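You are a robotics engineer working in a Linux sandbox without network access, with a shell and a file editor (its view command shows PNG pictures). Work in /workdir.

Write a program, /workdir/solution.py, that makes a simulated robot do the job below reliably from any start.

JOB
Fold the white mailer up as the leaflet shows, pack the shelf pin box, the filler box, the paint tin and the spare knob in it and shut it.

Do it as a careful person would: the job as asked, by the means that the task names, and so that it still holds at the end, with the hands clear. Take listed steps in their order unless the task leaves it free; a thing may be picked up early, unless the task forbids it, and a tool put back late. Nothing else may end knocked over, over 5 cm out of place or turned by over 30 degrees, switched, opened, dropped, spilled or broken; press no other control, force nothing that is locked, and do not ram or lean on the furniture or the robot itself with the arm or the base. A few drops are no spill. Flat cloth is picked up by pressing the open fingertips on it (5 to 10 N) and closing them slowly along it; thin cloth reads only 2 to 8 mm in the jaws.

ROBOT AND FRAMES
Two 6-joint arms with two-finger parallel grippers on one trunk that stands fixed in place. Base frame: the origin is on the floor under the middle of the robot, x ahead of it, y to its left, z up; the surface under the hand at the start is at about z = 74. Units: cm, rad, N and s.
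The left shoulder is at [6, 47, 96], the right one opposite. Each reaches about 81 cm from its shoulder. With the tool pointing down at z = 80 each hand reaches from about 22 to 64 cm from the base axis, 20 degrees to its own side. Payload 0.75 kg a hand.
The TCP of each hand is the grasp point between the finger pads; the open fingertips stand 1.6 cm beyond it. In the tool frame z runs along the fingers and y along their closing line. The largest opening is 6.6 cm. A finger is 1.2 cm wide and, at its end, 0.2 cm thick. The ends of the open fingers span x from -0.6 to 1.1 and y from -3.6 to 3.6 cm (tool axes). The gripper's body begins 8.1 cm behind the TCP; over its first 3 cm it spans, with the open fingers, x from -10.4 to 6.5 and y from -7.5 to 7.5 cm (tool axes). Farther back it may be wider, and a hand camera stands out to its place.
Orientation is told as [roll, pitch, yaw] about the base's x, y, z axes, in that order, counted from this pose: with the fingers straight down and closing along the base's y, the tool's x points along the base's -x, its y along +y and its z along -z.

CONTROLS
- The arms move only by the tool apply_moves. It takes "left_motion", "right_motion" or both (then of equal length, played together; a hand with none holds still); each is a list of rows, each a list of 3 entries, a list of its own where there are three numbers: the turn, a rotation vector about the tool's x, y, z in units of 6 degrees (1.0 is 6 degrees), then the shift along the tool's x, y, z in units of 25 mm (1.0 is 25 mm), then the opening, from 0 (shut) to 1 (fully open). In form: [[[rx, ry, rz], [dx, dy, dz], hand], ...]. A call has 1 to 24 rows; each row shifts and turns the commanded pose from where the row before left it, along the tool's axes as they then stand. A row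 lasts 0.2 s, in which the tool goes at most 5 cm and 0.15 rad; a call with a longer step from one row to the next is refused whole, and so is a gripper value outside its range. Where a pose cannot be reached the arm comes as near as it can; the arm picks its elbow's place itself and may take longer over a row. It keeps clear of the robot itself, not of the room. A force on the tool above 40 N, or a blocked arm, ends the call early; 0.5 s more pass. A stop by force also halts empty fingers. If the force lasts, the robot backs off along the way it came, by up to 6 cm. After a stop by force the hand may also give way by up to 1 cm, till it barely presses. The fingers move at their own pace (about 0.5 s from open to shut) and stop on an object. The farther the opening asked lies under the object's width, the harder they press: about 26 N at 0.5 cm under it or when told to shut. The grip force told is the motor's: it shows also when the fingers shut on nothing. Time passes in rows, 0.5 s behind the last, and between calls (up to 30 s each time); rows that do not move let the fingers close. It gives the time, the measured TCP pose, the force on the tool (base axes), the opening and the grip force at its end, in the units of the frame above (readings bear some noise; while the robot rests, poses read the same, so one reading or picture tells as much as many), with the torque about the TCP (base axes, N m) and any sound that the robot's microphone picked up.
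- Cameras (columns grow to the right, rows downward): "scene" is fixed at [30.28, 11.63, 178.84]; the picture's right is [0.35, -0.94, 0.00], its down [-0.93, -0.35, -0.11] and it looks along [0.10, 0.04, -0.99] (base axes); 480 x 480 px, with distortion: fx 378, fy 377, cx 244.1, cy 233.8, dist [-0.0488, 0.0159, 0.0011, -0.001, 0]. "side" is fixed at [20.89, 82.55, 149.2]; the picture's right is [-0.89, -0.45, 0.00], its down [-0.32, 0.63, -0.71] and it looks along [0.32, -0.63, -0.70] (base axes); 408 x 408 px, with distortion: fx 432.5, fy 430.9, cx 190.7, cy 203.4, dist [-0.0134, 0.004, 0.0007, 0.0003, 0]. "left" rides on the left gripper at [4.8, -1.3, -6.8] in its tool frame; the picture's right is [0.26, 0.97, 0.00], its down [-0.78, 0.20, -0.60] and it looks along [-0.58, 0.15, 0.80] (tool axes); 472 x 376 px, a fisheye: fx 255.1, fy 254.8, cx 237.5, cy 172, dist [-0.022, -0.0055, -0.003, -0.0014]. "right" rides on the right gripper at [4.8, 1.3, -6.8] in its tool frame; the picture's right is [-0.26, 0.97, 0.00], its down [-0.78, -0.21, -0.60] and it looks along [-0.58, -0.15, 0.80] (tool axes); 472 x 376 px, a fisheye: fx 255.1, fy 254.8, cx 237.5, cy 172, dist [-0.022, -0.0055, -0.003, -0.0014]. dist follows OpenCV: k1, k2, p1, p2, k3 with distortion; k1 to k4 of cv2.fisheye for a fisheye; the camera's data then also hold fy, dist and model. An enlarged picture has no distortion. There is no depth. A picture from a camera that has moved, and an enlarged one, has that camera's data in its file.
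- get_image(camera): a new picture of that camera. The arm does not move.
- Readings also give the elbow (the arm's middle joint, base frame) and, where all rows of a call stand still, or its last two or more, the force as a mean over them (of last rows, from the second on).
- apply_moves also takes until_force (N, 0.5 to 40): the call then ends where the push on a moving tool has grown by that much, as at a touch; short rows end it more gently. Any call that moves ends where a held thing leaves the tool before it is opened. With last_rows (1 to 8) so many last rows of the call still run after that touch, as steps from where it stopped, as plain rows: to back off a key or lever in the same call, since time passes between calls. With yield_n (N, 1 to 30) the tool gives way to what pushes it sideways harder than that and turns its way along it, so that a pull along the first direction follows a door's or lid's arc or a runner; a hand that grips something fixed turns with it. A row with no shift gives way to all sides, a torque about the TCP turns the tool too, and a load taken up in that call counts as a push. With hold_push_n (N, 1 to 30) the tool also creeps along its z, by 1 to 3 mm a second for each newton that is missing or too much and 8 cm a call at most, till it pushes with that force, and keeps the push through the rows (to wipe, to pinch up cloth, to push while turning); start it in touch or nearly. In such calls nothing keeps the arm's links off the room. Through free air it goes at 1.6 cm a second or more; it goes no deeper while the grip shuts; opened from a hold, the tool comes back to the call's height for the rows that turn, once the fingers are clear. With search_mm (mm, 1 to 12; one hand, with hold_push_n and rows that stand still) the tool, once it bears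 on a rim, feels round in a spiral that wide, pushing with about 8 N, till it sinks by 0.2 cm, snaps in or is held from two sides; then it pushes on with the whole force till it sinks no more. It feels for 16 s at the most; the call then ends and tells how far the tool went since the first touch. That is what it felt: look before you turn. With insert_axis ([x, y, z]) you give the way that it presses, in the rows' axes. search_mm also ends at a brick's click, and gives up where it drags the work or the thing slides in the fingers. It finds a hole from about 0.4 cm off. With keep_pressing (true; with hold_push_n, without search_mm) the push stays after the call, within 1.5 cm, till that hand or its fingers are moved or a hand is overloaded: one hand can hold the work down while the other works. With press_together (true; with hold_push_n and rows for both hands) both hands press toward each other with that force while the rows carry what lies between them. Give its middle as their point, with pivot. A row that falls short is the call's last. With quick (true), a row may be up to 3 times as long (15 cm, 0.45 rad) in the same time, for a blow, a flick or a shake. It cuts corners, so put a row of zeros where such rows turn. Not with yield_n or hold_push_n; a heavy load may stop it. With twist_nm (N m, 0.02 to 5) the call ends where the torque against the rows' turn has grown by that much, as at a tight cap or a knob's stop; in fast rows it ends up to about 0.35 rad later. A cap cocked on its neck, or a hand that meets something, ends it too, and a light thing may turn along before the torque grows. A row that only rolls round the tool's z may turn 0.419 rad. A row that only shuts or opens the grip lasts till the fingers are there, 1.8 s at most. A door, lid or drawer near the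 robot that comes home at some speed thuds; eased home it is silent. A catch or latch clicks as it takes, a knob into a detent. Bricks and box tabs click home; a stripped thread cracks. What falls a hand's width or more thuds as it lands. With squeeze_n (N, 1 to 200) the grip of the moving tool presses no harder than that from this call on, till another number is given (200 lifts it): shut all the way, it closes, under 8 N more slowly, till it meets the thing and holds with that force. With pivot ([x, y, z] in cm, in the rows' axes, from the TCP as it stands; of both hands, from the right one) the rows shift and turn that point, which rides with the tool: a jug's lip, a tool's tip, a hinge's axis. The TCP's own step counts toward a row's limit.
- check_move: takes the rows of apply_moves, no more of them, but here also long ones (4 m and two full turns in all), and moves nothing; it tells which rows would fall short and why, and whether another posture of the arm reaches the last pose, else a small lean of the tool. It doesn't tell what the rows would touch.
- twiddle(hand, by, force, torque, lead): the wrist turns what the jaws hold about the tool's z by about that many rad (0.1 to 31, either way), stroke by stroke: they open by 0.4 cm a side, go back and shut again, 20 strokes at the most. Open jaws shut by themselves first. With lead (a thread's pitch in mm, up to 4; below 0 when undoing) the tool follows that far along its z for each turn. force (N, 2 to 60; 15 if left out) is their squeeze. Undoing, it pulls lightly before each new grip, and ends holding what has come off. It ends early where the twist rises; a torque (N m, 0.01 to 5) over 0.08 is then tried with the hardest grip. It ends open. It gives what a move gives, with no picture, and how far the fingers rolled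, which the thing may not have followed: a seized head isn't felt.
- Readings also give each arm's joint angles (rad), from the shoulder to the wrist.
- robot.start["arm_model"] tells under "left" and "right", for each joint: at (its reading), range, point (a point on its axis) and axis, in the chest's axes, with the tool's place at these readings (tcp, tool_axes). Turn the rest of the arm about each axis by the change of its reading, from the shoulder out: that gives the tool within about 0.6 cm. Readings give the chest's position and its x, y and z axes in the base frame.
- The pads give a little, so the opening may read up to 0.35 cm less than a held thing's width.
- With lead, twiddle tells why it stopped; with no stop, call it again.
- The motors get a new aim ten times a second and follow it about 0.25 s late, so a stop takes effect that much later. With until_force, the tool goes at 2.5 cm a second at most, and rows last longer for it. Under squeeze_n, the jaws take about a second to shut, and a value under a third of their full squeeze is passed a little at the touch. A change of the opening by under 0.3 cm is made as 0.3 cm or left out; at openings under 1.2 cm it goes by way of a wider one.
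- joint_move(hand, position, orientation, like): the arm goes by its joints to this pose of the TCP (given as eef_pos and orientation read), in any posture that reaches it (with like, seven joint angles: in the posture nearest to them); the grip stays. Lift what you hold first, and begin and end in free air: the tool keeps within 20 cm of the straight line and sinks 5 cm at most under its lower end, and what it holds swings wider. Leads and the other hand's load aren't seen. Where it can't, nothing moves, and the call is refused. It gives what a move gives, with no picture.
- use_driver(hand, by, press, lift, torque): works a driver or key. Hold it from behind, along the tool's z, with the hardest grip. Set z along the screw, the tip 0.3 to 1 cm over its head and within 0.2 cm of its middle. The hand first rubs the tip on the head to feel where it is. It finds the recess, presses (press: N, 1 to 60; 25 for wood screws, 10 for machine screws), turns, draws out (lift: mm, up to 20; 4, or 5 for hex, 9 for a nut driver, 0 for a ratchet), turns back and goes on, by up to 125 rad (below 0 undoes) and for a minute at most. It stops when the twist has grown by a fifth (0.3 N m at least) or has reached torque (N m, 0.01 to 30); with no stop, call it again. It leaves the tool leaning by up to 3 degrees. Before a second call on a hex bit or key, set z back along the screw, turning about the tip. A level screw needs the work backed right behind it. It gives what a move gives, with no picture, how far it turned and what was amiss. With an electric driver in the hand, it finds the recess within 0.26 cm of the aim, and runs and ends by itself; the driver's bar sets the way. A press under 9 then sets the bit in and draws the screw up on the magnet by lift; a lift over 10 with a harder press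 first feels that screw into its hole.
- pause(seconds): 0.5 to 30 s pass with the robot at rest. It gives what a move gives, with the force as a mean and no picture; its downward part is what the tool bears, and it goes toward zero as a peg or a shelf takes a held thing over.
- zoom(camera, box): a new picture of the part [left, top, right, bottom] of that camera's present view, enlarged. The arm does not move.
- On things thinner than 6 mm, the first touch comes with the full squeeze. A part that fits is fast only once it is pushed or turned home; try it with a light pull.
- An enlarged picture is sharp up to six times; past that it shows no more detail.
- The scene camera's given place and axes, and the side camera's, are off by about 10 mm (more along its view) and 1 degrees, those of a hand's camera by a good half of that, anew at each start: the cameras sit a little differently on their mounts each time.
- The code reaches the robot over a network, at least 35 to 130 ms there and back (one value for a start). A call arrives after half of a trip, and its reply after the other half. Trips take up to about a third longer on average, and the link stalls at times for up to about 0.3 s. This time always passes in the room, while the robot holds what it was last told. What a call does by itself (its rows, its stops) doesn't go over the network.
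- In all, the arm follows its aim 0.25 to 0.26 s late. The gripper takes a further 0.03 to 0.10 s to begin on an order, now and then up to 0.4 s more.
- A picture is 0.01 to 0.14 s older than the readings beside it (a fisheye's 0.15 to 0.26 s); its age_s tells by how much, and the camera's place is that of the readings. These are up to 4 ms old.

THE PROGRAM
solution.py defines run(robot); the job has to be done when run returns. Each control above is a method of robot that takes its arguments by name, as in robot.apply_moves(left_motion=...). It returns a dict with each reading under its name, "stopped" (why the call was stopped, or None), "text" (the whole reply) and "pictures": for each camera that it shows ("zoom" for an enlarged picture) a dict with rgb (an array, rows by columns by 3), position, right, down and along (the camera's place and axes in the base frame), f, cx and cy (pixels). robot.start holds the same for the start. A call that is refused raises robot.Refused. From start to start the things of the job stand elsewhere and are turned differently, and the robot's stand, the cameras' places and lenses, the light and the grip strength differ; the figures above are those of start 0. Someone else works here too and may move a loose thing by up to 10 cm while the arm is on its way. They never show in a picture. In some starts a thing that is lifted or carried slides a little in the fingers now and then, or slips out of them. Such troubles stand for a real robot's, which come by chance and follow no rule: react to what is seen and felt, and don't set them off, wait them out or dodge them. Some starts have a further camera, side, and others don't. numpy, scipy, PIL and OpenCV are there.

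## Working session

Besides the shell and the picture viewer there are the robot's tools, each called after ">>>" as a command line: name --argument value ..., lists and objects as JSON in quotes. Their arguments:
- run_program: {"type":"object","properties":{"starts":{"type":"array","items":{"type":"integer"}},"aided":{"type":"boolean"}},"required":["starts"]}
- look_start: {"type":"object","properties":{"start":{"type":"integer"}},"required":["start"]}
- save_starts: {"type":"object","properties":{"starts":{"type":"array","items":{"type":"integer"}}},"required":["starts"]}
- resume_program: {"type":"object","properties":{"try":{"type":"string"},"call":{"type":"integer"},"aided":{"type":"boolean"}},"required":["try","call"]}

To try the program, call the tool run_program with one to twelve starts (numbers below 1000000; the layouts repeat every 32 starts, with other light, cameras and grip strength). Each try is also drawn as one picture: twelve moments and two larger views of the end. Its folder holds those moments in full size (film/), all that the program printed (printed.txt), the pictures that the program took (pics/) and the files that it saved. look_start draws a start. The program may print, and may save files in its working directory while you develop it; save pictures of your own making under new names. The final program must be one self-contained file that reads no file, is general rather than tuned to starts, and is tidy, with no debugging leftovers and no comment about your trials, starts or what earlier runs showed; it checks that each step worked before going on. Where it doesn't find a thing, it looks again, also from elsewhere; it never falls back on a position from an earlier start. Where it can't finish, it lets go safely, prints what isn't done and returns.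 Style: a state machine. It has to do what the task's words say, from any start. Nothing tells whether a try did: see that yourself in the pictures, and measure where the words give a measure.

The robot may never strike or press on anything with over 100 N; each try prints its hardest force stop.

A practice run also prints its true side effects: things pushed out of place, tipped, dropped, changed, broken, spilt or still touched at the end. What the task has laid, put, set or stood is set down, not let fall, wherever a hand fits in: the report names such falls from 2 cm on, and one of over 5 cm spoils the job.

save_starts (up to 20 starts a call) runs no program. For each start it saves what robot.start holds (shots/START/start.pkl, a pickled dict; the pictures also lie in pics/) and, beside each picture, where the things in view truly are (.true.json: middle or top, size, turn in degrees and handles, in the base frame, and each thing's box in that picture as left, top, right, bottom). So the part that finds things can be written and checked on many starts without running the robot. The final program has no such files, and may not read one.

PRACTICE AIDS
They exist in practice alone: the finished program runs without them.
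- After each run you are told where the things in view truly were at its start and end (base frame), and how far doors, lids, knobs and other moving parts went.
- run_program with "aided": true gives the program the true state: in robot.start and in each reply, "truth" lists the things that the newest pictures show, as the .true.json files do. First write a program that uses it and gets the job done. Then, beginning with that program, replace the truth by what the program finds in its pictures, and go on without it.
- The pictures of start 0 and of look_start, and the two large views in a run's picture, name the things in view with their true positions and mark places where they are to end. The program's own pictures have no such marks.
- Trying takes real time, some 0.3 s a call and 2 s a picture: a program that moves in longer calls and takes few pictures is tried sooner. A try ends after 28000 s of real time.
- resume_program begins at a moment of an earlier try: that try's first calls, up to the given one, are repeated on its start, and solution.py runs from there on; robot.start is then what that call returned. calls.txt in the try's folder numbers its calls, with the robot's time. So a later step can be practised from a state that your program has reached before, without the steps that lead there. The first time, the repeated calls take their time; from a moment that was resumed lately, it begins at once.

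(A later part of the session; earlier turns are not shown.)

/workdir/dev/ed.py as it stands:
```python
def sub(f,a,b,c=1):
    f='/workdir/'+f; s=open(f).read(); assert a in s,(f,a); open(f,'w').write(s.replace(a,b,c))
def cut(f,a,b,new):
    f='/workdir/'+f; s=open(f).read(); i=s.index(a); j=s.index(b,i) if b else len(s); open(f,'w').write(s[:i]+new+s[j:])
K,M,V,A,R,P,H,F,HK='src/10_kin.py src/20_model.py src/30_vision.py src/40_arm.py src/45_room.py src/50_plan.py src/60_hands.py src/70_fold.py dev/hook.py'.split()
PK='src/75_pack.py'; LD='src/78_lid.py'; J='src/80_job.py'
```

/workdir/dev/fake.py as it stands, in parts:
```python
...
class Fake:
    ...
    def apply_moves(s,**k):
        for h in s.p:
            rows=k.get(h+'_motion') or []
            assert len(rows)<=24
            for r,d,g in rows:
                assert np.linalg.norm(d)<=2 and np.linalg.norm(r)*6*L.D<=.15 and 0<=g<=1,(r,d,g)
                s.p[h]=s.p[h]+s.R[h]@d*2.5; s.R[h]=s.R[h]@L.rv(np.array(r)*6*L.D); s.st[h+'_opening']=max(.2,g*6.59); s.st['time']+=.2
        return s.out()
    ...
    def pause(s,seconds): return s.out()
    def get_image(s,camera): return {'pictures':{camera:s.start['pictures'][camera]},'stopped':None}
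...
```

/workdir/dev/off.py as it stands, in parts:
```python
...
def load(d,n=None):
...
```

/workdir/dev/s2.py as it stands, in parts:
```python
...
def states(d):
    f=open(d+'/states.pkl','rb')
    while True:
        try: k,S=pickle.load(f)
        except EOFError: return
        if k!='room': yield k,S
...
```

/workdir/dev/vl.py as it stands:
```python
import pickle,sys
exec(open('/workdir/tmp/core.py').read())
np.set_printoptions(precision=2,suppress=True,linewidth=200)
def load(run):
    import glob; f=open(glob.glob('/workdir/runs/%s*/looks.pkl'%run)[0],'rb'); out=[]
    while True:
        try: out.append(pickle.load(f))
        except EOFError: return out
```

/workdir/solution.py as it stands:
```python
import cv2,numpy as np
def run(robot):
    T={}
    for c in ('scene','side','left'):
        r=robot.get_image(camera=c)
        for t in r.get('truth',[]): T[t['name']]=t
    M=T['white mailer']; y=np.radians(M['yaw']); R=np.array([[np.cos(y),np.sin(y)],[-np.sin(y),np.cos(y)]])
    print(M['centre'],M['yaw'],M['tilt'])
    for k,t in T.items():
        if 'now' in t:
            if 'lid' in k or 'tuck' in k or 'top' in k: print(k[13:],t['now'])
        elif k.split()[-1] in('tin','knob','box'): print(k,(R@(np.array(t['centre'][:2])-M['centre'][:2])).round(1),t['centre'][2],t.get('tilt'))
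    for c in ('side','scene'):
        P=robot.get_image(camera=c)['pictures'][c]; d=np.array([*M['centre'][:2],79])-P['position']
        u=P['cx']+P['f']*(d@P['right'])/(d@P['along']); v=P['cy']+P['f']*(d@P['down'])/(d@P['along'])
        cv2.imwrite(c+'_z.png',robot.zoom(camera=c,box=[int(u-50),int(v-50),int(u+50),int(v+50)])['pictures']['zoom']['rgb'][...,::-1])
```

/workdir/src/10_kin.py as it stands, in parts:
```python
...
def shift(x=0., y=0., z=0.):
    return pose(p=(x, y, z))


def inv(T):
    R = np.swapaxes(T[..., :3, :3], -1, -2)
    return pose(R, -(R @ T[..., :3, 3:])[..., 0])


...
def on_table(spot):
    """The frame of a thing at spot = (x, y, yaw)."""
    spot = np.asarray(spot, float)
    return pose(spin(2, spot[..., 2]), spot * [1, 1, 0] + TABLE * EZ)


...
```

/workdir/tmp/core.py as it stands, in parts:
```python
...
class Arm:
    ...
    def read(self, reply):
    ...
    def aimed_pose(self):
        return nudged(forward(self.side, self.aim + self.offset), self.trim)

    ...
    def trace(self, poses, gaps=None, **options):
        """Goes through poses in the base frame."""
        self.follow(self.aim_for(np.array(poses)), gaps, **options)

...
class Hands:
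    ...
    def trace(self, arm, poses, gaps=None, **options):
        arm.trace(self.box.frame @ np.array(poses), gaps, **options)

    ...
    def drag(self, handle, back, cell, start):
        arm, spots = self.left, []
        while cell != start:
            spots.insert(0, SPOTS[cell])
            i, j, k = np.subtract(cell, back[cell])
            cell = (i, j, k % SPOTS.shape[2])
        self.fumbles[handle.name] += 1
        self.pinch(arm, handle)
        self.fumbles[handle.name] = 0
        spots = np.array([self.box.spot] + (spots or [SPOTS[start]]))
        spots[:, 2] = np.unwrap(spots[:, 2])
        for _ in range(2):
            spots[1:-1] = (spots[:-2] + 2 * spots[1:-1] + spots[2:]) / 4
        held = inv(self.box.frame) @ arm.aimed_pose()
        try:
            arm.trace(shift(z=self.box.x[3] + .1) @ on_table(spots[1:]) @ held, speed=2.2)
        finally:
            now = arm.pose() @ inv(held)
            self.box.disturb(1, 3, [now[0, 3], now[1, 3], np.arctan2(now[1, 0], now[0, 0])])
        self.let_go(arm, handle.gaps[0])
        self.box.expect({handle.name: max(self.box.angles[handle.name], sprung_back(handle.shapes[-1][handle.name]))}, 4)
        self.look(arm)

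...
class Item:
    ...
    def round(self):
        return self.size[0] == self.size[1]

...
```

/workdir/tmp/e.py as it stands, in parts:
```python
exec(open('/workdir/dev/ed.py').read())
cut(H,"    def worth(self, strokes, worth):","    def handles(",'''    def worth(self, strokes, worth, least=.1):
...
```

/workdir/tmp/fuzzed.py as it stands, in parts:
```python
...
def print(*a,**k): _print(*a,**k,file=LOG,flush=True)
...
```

View /workdir/tmp/pk.png

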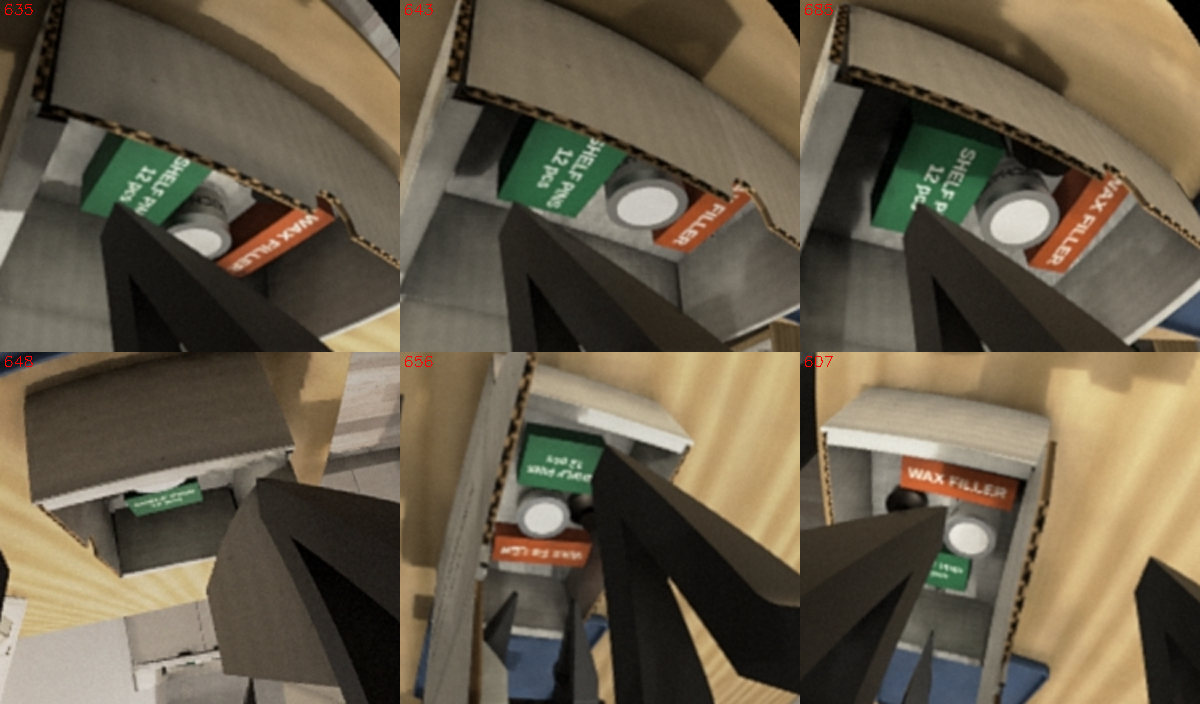

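```bash
cd /workdir && cat src/[1-8]*.py > tmp/core.py && cat > dev/sh1.py <<'E'
exec(open('/workdir/dev/off.py').read())
import glob
for d in sorted(glob.glob('/workdir/runs/0[4-7]*/states.pkl')):
    f=open(d,'rb'); first={}; last={}
    while True:
        try: k,v=pickle.load(f)
        except Exception: break
        if k=='room' or 'items' not in v: continue
        T=v['truth']
        if 'white mailer' not in T: continue
        M=T['white mailer']; y=np.radians(M['yaw']); R=np.array([[np.cos(y),np.sin(y)],[-np.sin(y),np.cos(y)]])
        for it in v['items']:
            n=it['name']
            if it['packed'] and n in T:
                key=tuple(T[n]['centre'])
                if n in last and last[n][0]==key: continue
                p=R@(np.array(T[n]['centre'][:2])-M['centre'][:2]); last[n]=(key,p)
                if abs(p).max()<8: first.setdefault(n,p)
    if len(first)==4 and v['j'].get('state') in(None,'shut_lid','fold_tuck'): print(d.split('/')[-2],' | '.join('%s %4.1f %+4.1f'%(n.split()[0],first[n][1],last[n][1][1]-first[n][1]) for n in first))
E
OMP_NUM_THREADS=1 python dev/sh1.py; cat tmp/fz.log | tail -5
```

```text
063_start14 paint -1.4 -0.0 | spare  1.7 +0.6 | filler  1.6 -0.4 | shelf  0.6 -0.0
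063_start5 paint -0.4 -3.1 | spare  2.2 +0.6 | filler  0.8 -0.6 | shelf  0.9 +0.2
064_start12 paint -1.7 -1.3 | spare  2.7 -0.2 | filler  1.4 -0.3 | shelf  0.4 -0.0
064_start13 paint -1.0 -1.6 | spare  3.2 +0.1 | filler  1.5 +0.1 | shelf  1.2 -0.0
064_start15 paint -1.0 +0.5 | spare  2.7 +0.2 | filler  1.3 +0.1 | shelf  0.5 +0.0
064_start16 paint -1.5 -2.1 | spare  2.7 -5.2 | filler  0.9 -0.1 | shelf  1.2 -0.5
064_start2 paint -1.4 +0.1 | spare  2.4 +0.2 | filler  1.6 -0.1 | shelf  0.3 -0.1
064_start4 paint -0.9 -1.7 | spare  2.7 +0.2 | filler  0.7 +0.1 | shelf  0.9 -0.0
064_start6 paint -0.2 -3.3 | spare  2.7 -2.6 | filler  1.0 +0.1 | shelf  1.0 -0.3
064_start7 paint -0.9 -2.6 | spare  2.8 -4.5 | filler  1.0 -0.9 | shelf  0.6 -0.8
064_start9 paint -1.5 -2.0 | spare  2.3 +0.1 | filler  1.4 -0.2 | shelf  0.0 -0.2
065_start18 paint  2.3 +0.7 | spare -0.5 +0.0 | filler  0.5 -0.0 | shelf  0.2 +0.0
065_start19 paint  2.8 -0.0 | spare -1.3 -0.3 | filler  0.5 -0.1 | shelf  1.0 -0.2
065_start22 paint  2.4 +0.7 | spare -0.4 +0.3 | filler  0.4 +0.3 | shelf  0.9 +0.1
065_start23 paint  2.8 -0.1 | spare -0.6 -0.2 | filler  1.2 -0.2 | shelf  0.6 -0.1
065_start24 paint  2.6 +0.1 | spare -1.7 +0.0 | filler  0.1 +0.0 | shelf  0.8 -0.1
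065_start25 paint  2.6 +0.1 | spare -0.7 -0.2 | filler  0.9 -0.3 | shelf  0.8 -0.2
065_start26 paint  2.4 +0.2 | spare -1.6 -0.0 | filler  0.6 -0.1 | shelf  0.7 -0.2
065_start27 paint  2.3 -0.0 | spare -1.2 -1.0 | filler  0.7 -0.6 | shelf  0.4 -0.5
065_start28 paint  2.3 +0.3 | spare -0.9 -0.2 | filler  0.3 +0.0 | shelf  1.1 +0.0
065_start29 paint  2.7 +0.2 | spare -1.5 -0.1 | filler  1.0 -0.0 | shelf  1.1 -0.2
065_start30 paint  2.6 +0.2 | spare -1.3 -0.2 | filler  0.3 +0.0 | shelf  1.0 -0.1
067_start36 paint  2.2 +0.4 | spare -1.3 +0.1 | filler  0.7 +0.1 | shelf  1.0 -0.1
067_start42 paint  2.5 +0.3 | spare -1.6 -1.2 | filler  0.3 -0.0 | shelf  0.7 +0.1
067_start43 paint  2.5 +0.4 | spare -1.3 -0.1 | filler  0.9 -0.0 | shelf  1.0 -0.1
067_start44 paint  2.6 +0.3 | spare -0.5 -0.1 | filler  0.6 -0.1 | shelf  1.0 -0.2
067_start45 paint  2.3 +0.5 | spare -1.1 +0.0 | filler  0.4 +0.2 | shelf  1.0 +0.1
067_start46 paint  2.6 +0.8 | spare -2.1 +0.7 | filler  1.0 +0.5 | shelf  0.6 +0.0
067_start47 paint  2.5 +0.6 | spare -1.3 -0.9 | filler  0.8 +0.0 | shelf  0.9 +0.1
067_start48 paint  2.1 +0.4 | spare -1.2 +0.3 | filler  0.5 +0.0 | shelf  0.8 -0.1
067_start49 paint  2.4 +0.5 | spare -0.8 -0.5 | filler  0.9 -0.3 | shelf  0.1 -0.2
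067_start50 paint  2.4 +0.4 | spare -0.5 -0.0 | filler  0.4 -0.1 | shelf  0.1 -0.1
067_start53 paint  3.2 +0.2 | spare -1.0 +0.6 | filler  0.9 +0.2 | shelf  1.2 +0.2
067_start63 paint  2.2 -0.1 | spare -1.0 -0.2 | filler  0.3 -0.3 | shelf  1.1 -0.5
done
```

>>> resume_program --try "078_start80" --call 582 --aided true

```text
start 80: the program ran to its end; ended at 1120 s after 7 calls; force stops 0; side effects: spares right side is still touched; spares right inner is still touched; picture: runs/080_start80/film.png
truly, at the start (base frame, cm): white mailer middle [39.1, 18.8, 74.1], turned -100.0 degrees; shelf pin box middle [37.2, -7.9, 75.4], turned -5.0 degrees; white mailer inside top [39.5, 18.8, 74.3], turned -100.0 degrees; filler box middle [44.7, -9.9, 75.3], turned 78.0 degrees; paint tin middle [35.8, -17.4, 75.5], turned -9.0 degrees; spare knob middle [43.1, -19.0, 75.5], turned -9.0 degrees; shallow blue tray middle [40.2, -13.2, 74.7], turned -9.0 degrees; white mailer right front ear middle [29.3, 9.5, 74.1], turned to -0.0 degrees (shut 90.0, open 0.0); white mailer right outer wall middle [37.2, 7.2, 74.1], turned to -0.0 degrees (shut 90.0, open 0.0); white mailer right wall top middle [36.6, 4.0, 74.1], turned to 0.0 degrees (shut 90.0, open 0.0); white mailer front wall middle [30.9, 20.2, 74.1], turned to 0.0 degrees (shut 90.0, open 0.0); white mailer right inner wall middle [36.1, 0.9, 74.1], turned to 0.0 degrees (shut 90.0, open 0.0); white mailer right back ear middle [45.4, 6.8, 74.1], turned to 0.0 degrees (shut 90.0, open 0.0); white mailer back wall middle [47.3, 17.4, 74.1], turned to -0.0 degrees (shut 90.0, open 0.0); white mailer left front ear middle [32.8, 30.9, 74.1], turned to -0.0 degrees (shut 90.0, open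 0.0); white mailer left outer wall middle [41.0, 30.4, 74.1], turned to -0.0 degrees (shut 90.0, open 0.0)
truly, at the end (base frame, cm): white mailer middle [42.0, 13.4, 74.1], turned 151.0 degrees; shelf pin box middle [39.0, 15.3, 75.3], turned -116.0 degrees; white mailer inside top [41.8, 13.1, 74.3], turned 151.0 degrees; filler box middle [46.0, 12.4, 75.2], turned -113.0 degrees; paint tin middle [42.0, 12.6, 75.4], turned -145.0 degrees; spare knob middle [43.9, 16.7, 75.4], turned 140.0 degrees; white mailer right wall top middle [34.5, 17.5, 79.9], turned to 94.2 degrees (shut 90.0, open 0.0); white mailer right outer wall middle [34.2, 17.7, 77.1], turned to 89.8 degrees (shut 90.0, open 0.0); white mailer right inner wall middle [34.8, 17.4, 77.0], turned to 86.2 degrees (shut 90.0, open 0.0); white mailer right front ear middle [36.0, 20.2, 76.9], turned to 89.5 degrees (shut 90.0, open 0.0); white mailer right back ear middle [33.0, 14.9, 76.9], turned to 89.5 degrees (shut 90.0, open 0.0); white mailer right lid wing middle [30.6, 13.2, 85.3], turned to -0.5 degrees (shut 90.0, open 0.0); white mailer front wall middle [44.6, 18.2, 77.0], turned to 89.9 degrees (shut 90.0, open 0.0); white mailer back wall middle [39.3, 8.7, 77.1], turned to 89.4 degrees (shut 90.0, open 0.0); white mailer lid middle [39.3, 8.5, 85.2], turned to -1.0 degrees (shut 90.0, open 0.0); white mailer left inner wall middle [49.1, 9.5, 77.2], turned to 98.7 degrees (shut 90.0, open 0.0)
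truly, parts that move: white mailer right front ear turns from 90 (shut) to 0 (open) degrees: -0 at the start, -8.8 to 156.1 on the way, 89.5 at the end; white mailer right outer wall turns from 90 (shut) to 0 (open) degrees: -0 at the start, -0 to 90.5 on the way, 89.8 at the end; white mailer right wall top turns from 90 (shut) to 0 (open) degrees: 0 at the start, -0.1 to 99.3 on the way, 94.2 at the end; white mailer front wall turns from 90 (shut) to 0 (open) degrees: 0 at the start, 0 to 139.4 on the way, 89.9 at the end; white mailer right inner wall turns from 90 (shut) to 0 (open) degrees: 0 at the start, 0 to 103 on the way, 86.2 at the end; white mailer right back ear turns from 90 (shut) to 0 (open) degrees: 0 at the start, -1.4 to 157.2 on the way, 89.5 at the end; white mailer back wall turns from 90 (shut) to 0 (open) degrees: -0 at the start, -0.3 to 138.5 on the way, 89.4 at the end; white mailer left front ear turns from 90 (shut) to 0 (open) degrees: -0 at the start, -7.4 to 155.2 on the way, 89.5 at the end
[42.0, 13.4, 74.1] 151.0 0
shelf pin box [ 3.5 -0.2] 75.3 0
filler box [-4.  -1.1] 75.2 0
paint tin [-0.4  0.7] 75.4 0
spare knob [-0.1 -3.8] 75.4 0
right wall top 94.2
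right lid wing -0.5
lid -1.0
```

```bash
cd /workdir && cat > dev/cr.py <<'E'
import cv2,numpy as np
from scipy.spatial.transform import Rotation as Ro
DOWN=np.diag([-1.,1,-1])
def state(robot,tag):
    T={}
    for c in ('scene',):
        r=robot.get_image(camera=c)
        for t in r.get('truth',[]): T[t['name']]=t
    if 'white mailer' not in T or len([k for k in T if k.split()[-1] in('tin','knob','box')])<4:
        for c in ('left','side'):
            for t in robot.get_image(camera=c).get('truth',[]): T[t['name']]=t
    M=T['white mailer']; y=np.radians(M['yaw']); R=np.array([[np.cos(y),np.sin(y)],[-np.sin(y),np.cos(y)]])
    print(tag,M['centre'],M['yaw'],M['tilt'],*['%s%s'%(k.split()[0][:3],(R@(np.array(T[k]['centre'][:2])-M['centre'][:2])).round(1)) for k in sorted(T) if k.split()[-1] in('tin','knob','box')],LAST[0]['left_wrist_force'])
LAST=[None]
def go(robot,d,speed,turn=0,**kw):
    R=Ro.from_euler('xyz',LAST[0]['left_orientation']).as_matrix()@DOWN; d=np.array(d,float); n=max(1,int(round(max(np.linalg.norm(d)/speed,abs(turn)/(speed/22)))))
    rows=[]
    for k in range(n):
        rows.append([(R.T@[0,0,turn/n]/np.radians(6)).tolist(),(R.T@d/n/2.5).tolist(),0]); R=Ro.from_rotvec([0,0,turn/n]).as_matrix()@R
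    for k in range(0,n,24): LAST[0]=robot.apply_moves(left_motion=rows[k:k+24],**kw)
E
cat dev/cr.py > solution.py; cat >> solution.py <<'E'
def run(robot):
    LAST[0]=robot.pause(seconds=.5); state(robot,'start')
    for sp in (2.2,1,.5):
        for d,t in (((0,14,0),0),((0,0,0),.8),((0,0,0),-.8),((0,-14,0),0)):
            go(robot,d,sp,t); state(robot,'%s %s %s'%(sp,d[1],t))
E
```

```text
(no output)
```

>>> resume_program --try "078_start80" --call 582 --aided true

```text
start 80: the program ran to its end; ended at 1174 s after 30 calls; force stops 0; side effects: spares right side is still touched; spares right inner is still touched; picture: runs/081_start80/film.png
truly, at the start (base frame, cm): white mailer middle [39.1, 18.8, 74.1], turned -100.0 degrees; shelf pin box middle [37.2, -7.9, 75.4], turned -5.0 degrees; white mailer inside top [39.5, 18.8, 74.3], turned -100.0 degrees; filler box middle [44.7, -9.9, 75.3], turned 78.0 degrees; paint tin middle [35.8, -17.4, 75.5], turned -9.0 degrees; spare knob middle [43.1, -19.0, 75.5], turned -9.0 degrees; shallow blue tray middle [40.2, -13.2, 74.7], turned -9.0 degrees; white mailer right front ear middle [29.3, 9.5, 74.1], turned to -0.0 degrees (shut 90.0, open 0.0); white mailer right outer wall middle [37.2, 7.2, 74.1], turned to -0.0 degrees (shut 90.0, open 0.0); white mailer right wall top middle [36.6, 4.0, 74.1], turned to 0.0 degrees (shut 90.0, open 0.0); white mailer front wall middle [30.9, 20.2, 74.1], turned to 0.0 degrees (shut 90.0, open 0.0); white mailer right inner wall middle [36.1, 0.9, 74.1], turned to 0.0 degrees (shut 90.0, open 0.0); white mailer right back ear middle [45.4, 6.8, 74.1], turned to 0.0 degrees (shut 90.0, open 0.0); white mailer back wall middle [47.3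, 17.4, 74.1], turned to -0.0 degrees (shut 90.0, open 0.0); white mailer left front ear middle [32.8, 30.9, 74.1], turned to -0.0 degrees (shut 90.0, open 0.0); white mailer left outer wall middle [41.0, 30.4, 74.1], turned to -0.0 degrees (shut 90.0, open 0.0)
truly, at the end (base frame, cm): white mailer middle [41.3, 13.3, 74.2], turned 150.0 degrees; shelf pin box middle [37.3, 14.6, 75.4], turned -132.0 degrees; white mailer inside top [41.1, 13.0, 74.4], turned 150.0 degrees; filler box middle [43.1, 10.4, 75.3], turned -120.0 degrees; paint tin middle [38.7, 10.8, 75.4], turned -154.0 degrees; spare knob middle [41.3, 12.6, 75.5], turned 114.0 degrees; white mailer right wall top middle [33.9, 17.5, 80.0], turned to 94.5 degrees (shut 90.0, open 0.0); white mailer right front ear middle [35.5, 20.2, 77.0], turned to 89.5 degrees (shut 90.0, open 0.0); white mailer right outer wall middle [33.7, 17.8, 77.1], turned to 89.6 degrees (shut 90.0, open 0.0); white mailer right inner wall middle [34.2, 17.4, 77.1], turned to 85.9 degrees (shut 90.0, open 0.0); white mailer front wall middle [44.0, 18.0, 77.2], turned to 89.9 degrees (shut 90.0, open 0.0); white mailer right lid wing middle [30.0, 13.4, 85.3], turned to -0.5 degrees (shut 90.0, open 0.0); white mailer back wall middle [38.6, 8.6, 77.1], turned to 89.8 degrees (shut 90.0, open 0.0); white mailer lid middle [38.5, 8.5, 85.2], turned to -0.5 degrees (shut 90.0, open 0.0); white mailer left inner wall middle [48.3, 9.2, 77.3], turned to 98.7 degrees (shut 90.0, open 0.0); white mailer left wall top middle [48.7, 9.0, 80.1], turned to 80.5 degrees (shut 90.0, open 0.0)
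truly, parts that move: white mailer right front ear turns from 90 (shut) to 0 (open) degrees: -0 at the start, -0 to 89.5 on the way, 89.5 at the end; white mailer right outer wall turns from 90 (shut) to 0 (open) degrees: -0 at the start, -0 to 89.8 on the way, 89.6 at the end; white mailer right wall top turns from 90 (shut) to 0 (open) degrees: 0 at the start, 0 to 94.5 on the way, 94.5 at the end; white mailer front wall turns from 90 (shut) to 0 (open) degrees: 0 at the start, 0 to 89.9 on the way, 89.9 at the end; white mailer right inner wall turns from 90 (shut) to 0 (open) degrees: 0 at the start, 0 to 86.2 on the way, 85.9 at the end; white mailer right back ear turns from 90 (shut) to 0 (open) degrees: 0 at the start, 0 to 0 on the way, 0 at the end; white mailer back wall turns from 90 (shut) to 0 (open) degrees: -0 at the start, -0 to 89.8 on the way, 89.8 at the end; white mailer left front ear turns from 90 (shut) to 0 (open) degrees: -0 at the start, -0 to -0 on the way, -0 at the end
start [42.0, 13.4, 74.1] 151.0 0 fil[-4.  -1.1] pai[-0.4  0.7] she[ 3.5 -0.2] spa[-0.1 -3.8] [-5.6, 2.0, 3.0]
2.2 14 0 [42.1, 26.5, 74.1] 148.0 0 fil[-4.2 -0.1] pai[-0.5  1.7] she[3.4 0. ] spa[-0.5 -2.9] [6.1, -3.7, 0.5]
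2.2 0 0.8 [44.0, 33.6, 74.1] -166.0 0 fil[-3.9  1.7] pai[0.2 3.2] she[3.5 0.6] spa[-0.8 -1. ] [5.2, 0.0, -0.3]
2.2 0 -0.8 [42.1, 27.6, 74.2] 151.0 0 fil[-3.9  1.6] pai[0.2 3.2] she[3.6 0.5] spa[-0.8 -1.1] [-4.9, 0.8, 2.4]
2.2 -14 0 [41.7, 13.5, 74.2] 150.0 0 fil[-3.9  1.7] pai[0.1 3.2] she[3.6 0.6] spa[-0.7 -1.1] [-7.0, 6.2, 3.3]
1 14 0 [41.8, 26.5, 74.1] 149.0 0 fil[-3.8  1.7] pai[0.  3.4] she[3.5 0.6] spa[-0.9 -0.9] [5.4, -4.2, 0.4]
1 0 0.8 [43.8, 33.6, 74.1] -166.0 0 fil[-3.1  1.7] pai[0.9 3.5] she[4.  0.9] spa[-0.4  0.6] [5.6, 0.5, -0.4]
1 0 -0.8 [41.8, 27.5, 74.2] 151.0 0 fil[-3.2  1.6] pai[0.8 3.5] she[4.  0.8] spa[-0.4  0.6] [-4.9, 0.7, 1.7]
1 -14 0 [41.5, 13.5, 74.2] 150.0 0 fil[-3.1  1.6] pai[0.8 3.5] she[4.  0.8] spa[-0.4  0.6] [-5.7, 5.3, 4.1]
0.5 14 0 [41.5, 26.4, 74.1] 149.0 0 fil[-3.2  1.6] pai[0.8 3.5] she[3.9 0.8] spa[-0.5  0.6] [6.2, -3.2, 0.2]
0.5 0 0.8 [43.4, 33.5, 74.2] -166.0 0 fil[-3.1  1.7] pai[1.  3.6] she[4.  0.9] spa[-0.3  0.7] [5.6, -0.4, 0.7]
0.5 0 -0.8 [41.6, 27.3, 74.2] 151.0 1 fil[-3.   1.7] pai[1.  3.5] she[4.2 0.9] spa[-0.3  0.6] [-4.8, 1.7, 1.7]
0.5 -14 0 [41.3, 13.3, 74.2] 150.0 1 fil[-3.   1.6] pai[1.  3.5] she[4.1 0.9] spa[-0.4  0.6] [-5.3, 4.2, 2.7]
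```

```bash
cd /workdir && cat dev/cr.py > solution.py; cat >> solution.py <<'E'
def run(robot):
    LAST[0]=robot.pause(seconds=.5); state(robot,'start')
    for up,sp in ((0,.4),(0,.7),(.5,2.2),(.5,2.2),(1,2.2),(-2.4,.4),(0,.7),(0,2.2)):
        if up: go(robot,(0,0,up),.5); state(robot,'UP %s'%up)
        for d,t in (((0,14,0),.8),((0,-14,0),-.8)):
            go(robot,d,sp,t); state(robot,'%s %s %s'%(sp,d[1],t))
E
```

```text
(no output)
```

>>> resume_program --try "078_start80" --call 582 --aided true

```text
start 80: the program ran to its end; ended at 1208 s after 50 calls; force stops 0; side effects: spares right side is still touched; spares right inner is still touched; picture: runs/082_start80/film.png
truly, at the start (base frame, cm): white mailer middle [39.1, 18.8, 74.1], turned -100.0 degrees; shelf pin box middle [37.2, -7.9, 75.4], turned -5.0 degrees; white mailer inside top [39.5, 18.8, 74.3], turned -100.0 degrees; filler box middle [44.7, -9.9, 75.3], turned 78.0 degrees; paint tin middle [35.8, -17.4, 75.5], turned -9.0 degrees; spare knob middle [43.1, -19.0, 75.5], turned -9.0 degrees; shallow blue tray middle [40.2, -13.2, 74.7], turned -9.0 degrees; white mailer right front ear middle [29.3, 9.5, 74.1], turned to -0.0 degrees (shut 90.0, open 0.0); white mailer right outer wall middle [37.2, 7.2, 74.1], turned to -0.0 degrees (shut 90.0, open 0.0); white mailer right wall top middle [36.6, 4.0, 74.1], turned to 0.0 degrees (shut 90.0, open 0.0); white mailer front wall middle [30.9, 20.2, 74.1], turned to 0.0 degrees (shut 90.0, open 0.0); white mailer right inner wall middle [36.1, 0.9, 74.1], turned to 0.0 degrees (shut 90.0, open 0.0); white mailer right back ear middle [45.4, 6.8, 74.1], turned to 0.0 degrees (shut 90.0, open 0.0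); white mailer back wall middle [47.3, 17.4, 74.1], turned to -0.0 degrees (shut 90.0, open 0.0); white mailer left front ear middle [32.8, 30.9, 74.1], turned to -0.0 degrees (shut 90.0, open 0.0); white mailer left outer wall middle [41.0, 30.4, 74.1], turned to -0.0 degrees (shut 90.0, open 0.0)
truly, at the end (base frame, cm): white mailer middle [45.1, 13.6, 74.1], turned 151.0 degrees; shelf pin box middle [40.4, 13.6, 75.3], turned -134.0 degrees; white mailer inside top [44.9, 13.3, 74.3], turned 151.0 degrees; filler box middle [48.3, 11.1, 75.2], turned -120.0 degrees; paint tin middle [43.9, 11.3, 75.4], turned -138.0 degrees; spare knob middle [47.0, 14.4, 75.4], turned 113.0 degrees; white mailer right front ear middle [39.2, 20.4, 76.9], turned to 89.9 degrees (shut 90.0, open 0.0); white mailer right inner wall middle [38.0, 17.6, 77.0], turned to 86.3 degrees (shut 90.0, open 0.0); white mailer right outer wall middle [37.4, 17.9, 77.1], turned to 90.4 degrees (shut 90.0, open 0.0); white mailer right wall top middle [37.7, 17.7, 79.9], turned to 94.2 degrees (shut 90.0, open 0.0); white mailer front wall middle [47.7, 18.3, 77.0], turned to 89.9 degrees (shut 90.0, open 0.0); white mailer right lid wing middle [33.9, 13.7, 85.3], turned to -0.5 degrees (shut 90.0, open 0.0); white mailer back wall middle [42.5, 8.9, 77.1], turned to 90.2 degrees (shut 90.0, open 0.0); white mailer lid middle [42.5, 8.9, 85.2], turned to 0.0 degrees (shut 90.0, open 0.0); white mailer left inner wall middle [52.2, 9.7, 77.2], turned to 98.6 degrees (shut 90.0, open 0.0); white mailer left wall top middle [52.6, 9.5, 80.0], turned to 80.6 degrees (shut 90.0, open 0.0)
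truly, parts that move: white mailer right front ear turns from 90 (shut) to 0 (open) degrees: -0 at the start, -0 to 90 on the way, 89.9 at the end; white mailer right outer wall turns from 90 (shut) to 0 (open) degrees: -0 at the start, -0 to 90.4 on the way, 90.4 at the end; white mailer right wall top turns from 90 (shut) to 0 (open) degrees: 0 at the start, 0 to 94.5 on the way, 94.2 at the end; white mailer front wall turns from 90 (shut) to 0 (open) degrees: 0 at the start, 0 to 89.9 on the way, 89.9 at the end; white mailer right inner wall turns from 90 (shut) to 0 (open) degrees: 0 at the start, 0 to 86.7 on the way, 86.3 at the end; white mailer right back ear turns from 90 (shut) to 0 (open) degrees: 0 at the start, 0 to 0 on the way, 0 at the end; white mailer back wall turns from 90 (shut) to 0 (open) degrees: -0 at the start, -0 to 90.2 on the way, 90.2 at the end; white mailer left front ear turns from 90 (shut) to 0 (open) degrees: -0 at the start, -0 to -0 on the way, -0 at the end
start [42.0, 13.4, 74.1] 151.0 0 fil[-4.  -1.1] pai[-0.4  0.7] she[ 3.5 -0.2] spa[-0.1 -3.8] [-5.6, 2.0, 3.0]
0.4 14 0.8 [43.8, 33.1, 74.1] -167.0 0 fil[-3.3  1.7] pai[0.3 3.5] she[3.7 0.5] spa[-0.5  0. ] [4.7, -2.0, -0.3]
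0.4 -14 -0.8 [42.7, 13.9, 74.1] 152.0 0 fil[-3.3  1.2] pai[0.1 3. ] she[3.7 0.4] spa[-0.5 -0.8] [-6.6, 6.4, 2.7]
0.7 14 0.8 [44.4, 33.1, 74.1] -167.0 0 fil[-2.9  1.6] pai[0.7 3.5] she[3.9 0.6] spa[-0.3  0.5] [5.2, -1.7, -0.4]
0.7 -14 -0.8 [43.4, 14.0, 74.2] 151.0 0 fil[-3.  -0.8] pai[0.4 1.5] she[4.1 0.4] spa[ 0.  -2.1] [-5.2, 5.3, 4.5]
UP 0.5 [42.9, 13.8, 74.2] 150.0 0 fil[-3.  -0.8] pai[0.4 1.5] she[4.  0.5] spa[-0.  -2.2] [-4.4, 2.1, -0.9]
2.2 14 0.8 [44.6, 33.4, 74.2] -167.0 1 fil[-3.3  0.5] pai[0.5 2.7] she[4. 1.] spa[-0.4 -0.9] [6.3, -1.1, 0.2]
2.2 -14 -0.8 [43.1, 13.7, 74.2] 151.0 1 fil[-3.3  0.2] pai[0.4 2.4] she[4. 1.] spa[-0.4 -1.3] [-7.2, 4.8, 1.8]
UP 0.5 [43.1, 13.7, 74.3] 150.0 1 fil[-3.2  0.2] pai[0.3 2.4] she[4. 1.] spa[-0.4 -1.3] [-3.1, 2.2, -2.3]
2.2 14 0.8 [44.8, 33.5, 74.4] -166.0 1 fil[-3.3  0.4] pai[0.4 2.5] she[4.1 1. ] spa[-0.5 -1.1] [6.2, -1.3, -6.2]
2.2 -14 -0.8 [43.2, 13.6, 74.5] 150.0 2 fil[-3.3  0.3] pai[0.4 2.4] she[4.1 1. ] spa[-0.5 -1.2] [-6.9, 3.8, 1.4]
UP 1 [42.9, 13.7, 74.5] 150.0 2 fil[-3.3  0.4] pai[0.4 2.4] she[4. 1.] spa[-0.5 -1.1] [1.1, -0.3, -6.6]
2.2 14 0.8 [45.0, 33.7, 74.9] -165.0 3 fil[-3.3  0.4] pai[0.4 2.5] she[4. 1.] spa[-0.5 -1.1] [7.0, -1.8, -5.5]
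2.2 -14 -0.8 [43.2, 13.6, 75.0] 150.0 3 fil[-3.3  0.4] pai[0.4 2.5] she[4. 1.] spa[-0.5 -1.1] [-7.0, 3.5, -0.1]
UP -2.4 [43.5, 13.2, 74.1] 150.0 0 fil[-3.3  0.4] pai[0.5 2.5] she[4.1 1. ] spa[-0.4 -1.1] [-8.2, 8.2, 18.4]
0.4 14 0.8 [45.6, 32.5, 74.1] -167.0 0 fil[-3.6  1.7] pai[1.  3.6] she[4.3 2.2] spa[-0.9  0.9] [5.2, -4.3, 3.6]
0.4 -14 -0.8 [44.5, 14.1, 74.1] 151.0 0 fil[-3.7 -1.5] pai[0.1 0.5] she[4.  1.5] spa[-0.8 -3.3] [-6.0, 6.1, 8.7]
0.7 14 0.8 [46.0, 32.8, 74.2] -167.0 0 fil[-3.7  1.6] pai[0.6 3.4] she[4.2 2.3] spa[-1.1 -0.2] [5.6, -4.0, 0.7]
0.7 -14 -0.8 [45.1, 14.1, 74.1] 152.0 0 fil[-3.9 -0.6] pai[-0.   1.6] she[4.1 1.7] spa[-1.1 -2.6] [-6.3, 5.9, 7.3]
2.2 14 0.8 [46.8, 33.1, 74.1] -166.0 0 fil[-4.1  0.7] pai[0.  2.6] she[4.1 2.3] spa[-1.3 -1.5] [6.0, -2.7, 0.6]
2.2 -14 -0.8 [45.1, 13.6, 74.1] 151.0 0 fil[-4.   0.6] pai[-0.1  2.6] she[4.1 2.3] spa[-1.3 -1.6] [-6.7, 4.5, 5.2]
```

```bash
cd /workdir && python - <<'E'
exec(open('/workdir/dev/ed.py').read())
sub(H,"""        held = inv(self.box.frame) @ arm.aimed_pose()
        try:
            arm.trace(shift(z=self.box.x[3] + .1) @ on_table(spots[1:]) @ held, speed=2.2)
""","""        held = inv(self.box.frame) @ arm.aimed_pose()
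        way = shift(z=self.box.x[3] + .1) @ on_table(spots) @ held
        if {'outer L', 'outer R'} <= self.box.locked:    # its contents would creep about if it slid flat on the table
            way = [way[0], shift(z=.8) @ way[0], *shift(z=1.5) @ way, *(shift(z=z) @ way[-1] for z in (1, .5, 0))]
        try:
            arm.trace(way[1:], speed=2.2)
""")
E
cat > solution.py <<'E'
def run(robot):
    print(robot.start['text'])
E
cat src/50_plan.py; sed -n 1,200p src/10_kin.py
```

```text
# ---------------------------------------------------------------- planning

HAND_FRONT = 19.5    # no hand may come nearer to the robot's stand
ARM_RADIUS = 3.5


class Stroke:
    """A hand's way in the mailer's frame: poses, jaw gaps, the mailer's folds at each, and what the fingers may touch."""

    def __init__(self, poses, gaps, shapes, touch=(), **details):
        self.wrist = 1
        self.holds = None    # poses in which the right hand may hold the mailer meanwhile
        self.rest = {}       # the folds that the stroke should leave
        self.poses = np.array(poses)
        self.gaps = np.broadcast_to(gaps, len(poses))
        self.shapes = shapes if isinstance(shapes, list) else [shapes] * len(poses)
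        self.touch = touch
        self.keys = np.unique(np.linspace(0, len(poses) - 1, 14).round().astype(int))
        self.__dict__.update(details)

    def other_wrist(self):
        twin = copy.copy(self)
        twin.wrist = -self.wrist
        return twin

    def clearance(self, side):
        """How far the hand keeps from the table and from the card that it is not meant to touch."""
        untouched = ~np.isin(CARD_OWNER, [INDEX[name] for name in self.touch])
        least = apply(self.poses, body_corners(side))[..., 2].min()
        for k in self.keys:
            points = apply(inv(self.poses[k]), card(self.shapes[k]))
            least = min(least, body_distance(side, points).min() - HALF,
                        finger_distance(points[untouched], self.gaps[k]).min() - HALF + .5)
        return least


def stand_room(side, T):
    """How far hands at these poses keep from the robot's own stand."""
    corners = np.insert(np.vstack([body_corners(side), finger_corners(OPEN)]), 3, 1, 1)
    x, z = (corners @ T[..., axis, :].reshape(-1, 4).T for axis in (0, 2))
    return np.maximum(x - HAND_FRONT, z - 104).min(0).reshape(T.shape[:-2])


def reach_margin(side, poses, wrist):
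    """How well an arm can follow poses (..., k, 4, 4) without a jump; positive if it can."""
    q = inverse(side, poses, wrist)
    margin = np.minimum(joint_room(q), stand_room(side, poses) / 20).min(-1)
    return np.where(abs(np.diff(q, axis=-2)).max((-1, -2), initial=0) < 1.2, margin, -1)


def arm_distance(side, q, points):
    elbow, wrist = elbow_and_wrist(side, q)
    return np.minimum(segment_distance(elbow, wrist, points).min(-1),
                      segment_distance(0 * elbow + SHOULDER[side], elbow, points).min(-1)) - ARM_RADIUS


def free_distance(side, q, gap, points):
    """How far the whole arm, at each of the joint angles q, keeps from the points and the table."""
    T = forward(side, q)
    local = apply(inv(T), points)
    lowest = apply(T, np.vstack([body_corners(side), finger_corners(gap)]))[..., 2].min(-1) - TABLE
    return np.min([body_distance(side, local).min(-1), finger_distance(local, gap).min(-1),
                   arm_distance(side, q, points), lowest, stand_room(side, T) + 2.5], 0)


def route(side, start, goal, gap, points, want, rng):
    """Joint angles that lead from start to goal clear of the points; None if no way is found."""
    ends = free_distance(side, np.array([start, goal]), gap, points)
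    tips = forward(side, np.array([start, goal]))

    def clear(way):
        steps = np.vstack([np.linspace(a, b, int(abs(b - a) @ [25, 25, 20, 10, 10, 6]) + 6) for a, b in zip(way, way[1:])])
        for q in (steps[5::16], steps[3::4], steps):
            near = np.linalg.norm(forward(side, q)[:, None, :3, 3] - tips[:, :3, 3], axis=-1)
            need = np.minimum(want, (ends - .15 + .15 * np.maximum(near - 4 * (ends < .6), 0)).min(1)) + 3 * (abs(q[:, 4]) < STRAIGHT - .1)
            if (free_distance(side, q, gap, points) < need).any():
                return False
        return True

    if clear([start, goal]):
        return [goal]
    for _ in range(4):
        ways = []
        for size in np.repeat([4, 8, 13, 20, 28], 60):
            vias = [nudged(T @ shift(z=-rng.uniform(0, size / 2)),
                           np.r_[rng.normal(0, size / 4, 2), rng.uniform(0, size), rng.normal(0, size / 100, 3)]) for T in tips]
            vias = np.array([inverse(side, T, np.sign(q[4])) for T, q in zip(vias, (start, goal))])
            ways += [np.array([start, *v, goal]) for v in (vias, vias[:1], vias[1:]) if joint_room(v).min() > -.05]
        for way in sorted(ways, key=lambda way: np.linalg.norm(np.diff(way, axis=0) * [4, 4, 3, 1, 1.5, .7], axis=1).sum()):
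            if clear(way):
                return list(way[1:])
    return None


SPOTS = np.stack(np.meshgrid(np.arange(26., 59, 2), np.arange(6., 63, 2), np.arange(-180, 180, 10) * DEG, indexing='ij'), -1)
SPOT_FRAMES = on_table(SPOTS)


def spot_cell(spot):
    cell = np.round((spot - SPOTS[0, 0, 0]) / [2, 2, 10 * DEG]).astype(int)
    return (*np.clip(cell[:2], 0, np.array(SPOTS.shape[:2]) - 1), cell[2] % SPOTS.shape[2])


def spread_from(start, cost, q):
    """The least cost of dragging from the start cell to each cell, and each cell's step back."""
    steps = [(i, j, k) for i in (-1, 0, 1) for j in (-1, 0, 1) for k in (-1, 0, 1) if i or j or k]
    prices = []
    for step in steps:
        price = cost * np.linalg.norm(step) + np.where(abs(q - np.roll(q, step, (0, 1, 2))).max(-1) < 1, 0, np.inf)
        if step[0]:
            price[0 if step[0] > 0 else -1] = np.inf
        if step[1]:
            price[:, 0 if step[1] > 0 else -1] = np.inf
        prices.append(price)
    total, back = np.full(cost.shape, np.inf), np.zeros(cost.shape + (3,), int)
    total[start], changed = 0, True
    while changed:
        changed = False
        for step, price in zip(steps, prices):
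            offer = np.roll(total, step, (0, 1, 2)) + price
            better = offer < total - 1e-6
            total[better], back[better] = offer[better], step
            changed |= better.any()
    return total, back
"""Folds the white mailer, packs it and shuts it.

Lengths are in cm. A pose is a 4 x 4 matrix; a hand's pose is that of the point between its fingertips.
The mailer's frame lies under the middle of its floor, with x along the box and y toward the lid.
"""
import collections
import copy
import functools
import itertools
import re

import cv2
import numpy as np
from scipy.ndimage import binary_propagation
from scipy.optimize import least_squares
from scipy.spatial.transform import Rotation

DEG = np.pi / 180
EX, EY, EZ = np.eye(3)
TABLE = 74.0


# ---------------------------------------------------------------- geometry

def unit(v):
    v = np.asarray(v, float)
    return v / (np.linalg.norm(v, axis=-1, keepdims=True) + 1e-12)


def dot(a, b):
    return (a * b).sum(-1, keepdims=True)


def wrap(a):
    return (a + np.pi) % (2 * np.pi) - np.pi


def rot(v):
    v = np.asarray(v, float)
    return Rotation.from_rotvec(v.reshape(-1, 3)).as_matrix().reshape(*v.shape, 3)


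def rotvec(R):
    return Rotation.from_matrix(R.reshape(-1, 3, 3)).as_rotvec().reshape(R.shape[:-1])


def spin(axis, angle):
    """Turns about the x, y or z axis (0, 1, 2)."""
    R = np.zeros(np.shape(angle) + (3, 3))
    i, j = (axis + 1) % 3, (axis + 2) % 3
    R[..., axis, axis] = 1
    R[..., i, i] = R[..., j, j] = np.cos(angle)
    R[..., j, i] = np.sin(angle)
    R[..., i, j] = -R[..., j, i]
    return R


def pose(R=np.eye(3), p=(0, 0, 0)):
    T = np.zeros(np.broadcast_shapes(np.shape(R)[:-2], np.shape(p)[:-1]) + (4, 4))
    T[..., :3, :3], T[..., :3, 3], T[..., 3, 3] = R, p, 1
    return T


def shift(x=0., y=0., z=0.):
    return pose(p=(x, y, z))


def inv(T):
    R = np.swapaxes(T[..., :3, :3], -1, -2)
    return pose(R, -(R @ T[..., :3, 3:])[..., 0])


def apply(T, points):
    return np.asarray(points, float) @ np.swapaxes(T[..., :3, :3], -1, -2) + T[..., None, :3, 3]


def about(point, turn):
    R = rot(turn)
    return pose(R, point - R @ point)


def aimed(tip, fingers, closing):
    """A hand's pose from its tip, the way its fingers point and their closing line."""
    z = unit(fingers)
    y = unit(closing - z * (z @ closing))
    return pose(np.c_[np.cross(y, z), y, z], tip)


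def on_table(spot):
    """The frame of a thing at spot = (x, y, yaw)."""
    spot = np.asarray(spot, float)
    return pose(spin(2, spot[..., 2]), spot * [1, 1, 0] + TABLE * EZ)


def gap_between(A, B):
    """The shift and the turn, in the outer axes, that take pose A to pose B."""
    return np.r_[B[:3, 3] - A[:3, 3], rotvec(B[:3, :3] @ A[:3, :3].T)]


def nudged(T, d):
    return pose(rot(d[3:]) @ T[..., :3, :3], T[..., :3, 3] + d[:3])


def between(A, B, step=1.5, turn=8 * DEG):
    """Poses on the straight way from A (left out) to B."""
    d = gap_between(A, B)
    n = int(max(np.linalg.norm(d[:3]) / step, np.linalg.norm(d[3:]) / turn)) + 1
    return [nudged(A, d * (k + 1) / n) for k in range(n)]


FLIP = pose(spin(2, np.pi))


# ---------------------------------------------------------------- the arms' kinematics

SHOULDER = {'left': np.array([6., 47., 96.]), 'right': np.array([6., -47., 96.])}
UPPER, CRANK, FORE = np.hypot(5.955, 30), np.arctan2(5.955, 30), 30.
TIP = np.array([.3, 0, 1.6])
HAND = TIP + 19.98 * EZ
DOWN = np.diag([-1., 1., -1.])
JOINT_LOW = np.array([-2.9, -1.7, .55, -2.9, -1.72, -2.9])
JOINT_HIGH = np.array([2.9, 1.17, 2.95, 2.9, 2.1, 2.9])
JOINT_SENSE = {'left': [-1, 1, 1, -1, 1, -1], 'right': [1] * 6}    # of the robot's readings
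STRAIGHT = .2    # a wrist bent by less cannot follow a path
OPEN = 6.59
FLANK = np.array([1.14, 0, -3.2])    # where the fingers' sides lie on an edge


def elbow_and_wrist(side, q):
    heading = np.stack([np.cos(q[..., 0]), np.sin(q[..., 0]), 0 * q[..., 0]], -1)
    a, b = q[..., 1:2] + CRANK, q[..., 1:2] + q[..., 2:3]
    elbow = SHOULDER[side] + UPPER * (np.sin(a) * heading + np.cos(a) * EZ)
    return elbow, elbow + FORE * (np.sin(b) * heading + np.cos(b) * EZ)


def forward(side, q):
    R = (spin(2, q[..., 0]) @ spin(1, q[..., 1] + q[..., 2]) @ spin(2, q[..., 3])
         @ spin(1, q[..., 4]) @ spin(2, q[..., 5]))
    return pose(R, elbow_and_wrist(side, q)[1] + R @ HAND)


def inverse(side, T, wrist=1):
    """The joint angles for a pose, with the wrist bent down (1) or up (-1); the arm is stretched toward one too far."""
    d = T[..., :3, 3] - T[..., :3, :3] @ HAND - SHOULDER[side]
    waist = np.arctan2(d[..., 1], d[..., 0])
    bend = np.arccos(np.clip(((d ** 2).sum(-1) - UPPER ** 2 - FORE ** 2) / (2 * UPPER * FORE), -1, 1))
    lean = (np.arctan2(np.hypot(d[..., 0], d[..., 1]), d[..., 2])
            - np.arctan2(FORE * np.sin(bend), UPPER + FORE * np.cos(bend)))
    M = np.swapaxes(spin(2, waist) @ spin(1, lean + bend), -1, -2) @ T[..., :3, :3]
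    return np.stack([waist, lean - CRANK, bend + CRANK, np.arctan2(wrist * M[..., 1, 2], wrist * M[..., 0, 2]),
                     wrist * np.arccos(np.clip(M[..., 2, 2], -1, 1)),
                     np.arctan2(wrist * M[..., 2, 1], -wrist * M[..., 2, 0])], -1)


def joint_room(q):
    """How far the joints are from the ends of their useful ranges."""
    return np.minimum(np.minimum(q - JOINT_LOW, JOINT_HIGH - q).min(-1), abs(q[..., 4]) - STRAIGHT)


def tip_jacobian(side, q):
    return (forward(side, q + 1e-5 * np.eye(6))[:, :3, 3] - forward(side, q)[:3, 3]).T / 1e-5


# ---------------------------------------------------------------- the hand's shape

def hand_boxes(side):
    """Rail, depth camera, its bracket, hand camera and wrist, as low and high corners."""
    y = (-2.6, 0) if side == 'left' else (0, 2.6)
    return np.array([[(-2.8, -7.5, -12.1), (1.7, 7.5, -9.7)], [(-10.7, -2.2, -14.6), (-5.8, 2.2, -10.9)],
                     [(-6, -2, -16), (0, 2, -12)], [(3.2, y[0], -11.1), (6.2, y[1], -8.4)],
                     [(-3.5, -3.5, -23), (3, 3.5, -12)]])


def outside(x, y, z):
    """The signed distance from a box, given how far a point lies beyond its faces in three directions."""
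    return (np.sqrt(np.maximum(x, 0) ** 2 + np.maximum(y, 0) ** 2 + np.maximum(z, 0) ** 2)
            + np.minimum(np.maximum(np.maximum(x, y), z), 0))


def columns(points):
    return np.ascontiguousarray(np.moveaxis(points, -1, 0), np.float32)


def body_distance(side, points):
    """From points in the hand's frame to the hand without its fingers."""
    points = columns(points)
    return np.min([outside(*(np.maximum(low - v, v - high) for v, low, high in zip(points, *box)))
                   for box in hand_boxes(side).tolist()], 0)


def finger_distance(points, gap):
    x, y, z = columns(points)
    y, depth = abs(y) - float(gap) / 2, np.clip(-z, 0, 6.5)
    return outside(np.maximum(x - .2 * depth, -x - .35 * depth) - .5, np.maximum(.096 * depth - y, y - .2 - .42 * depth),
                   np.maximum(z, -z - 10))


@functools.lru_cache()
def body_corners(side):
    return np.array([[box[i, 0], box[j, 1], box[k, 2]] for box in hand_boxes(side)
```

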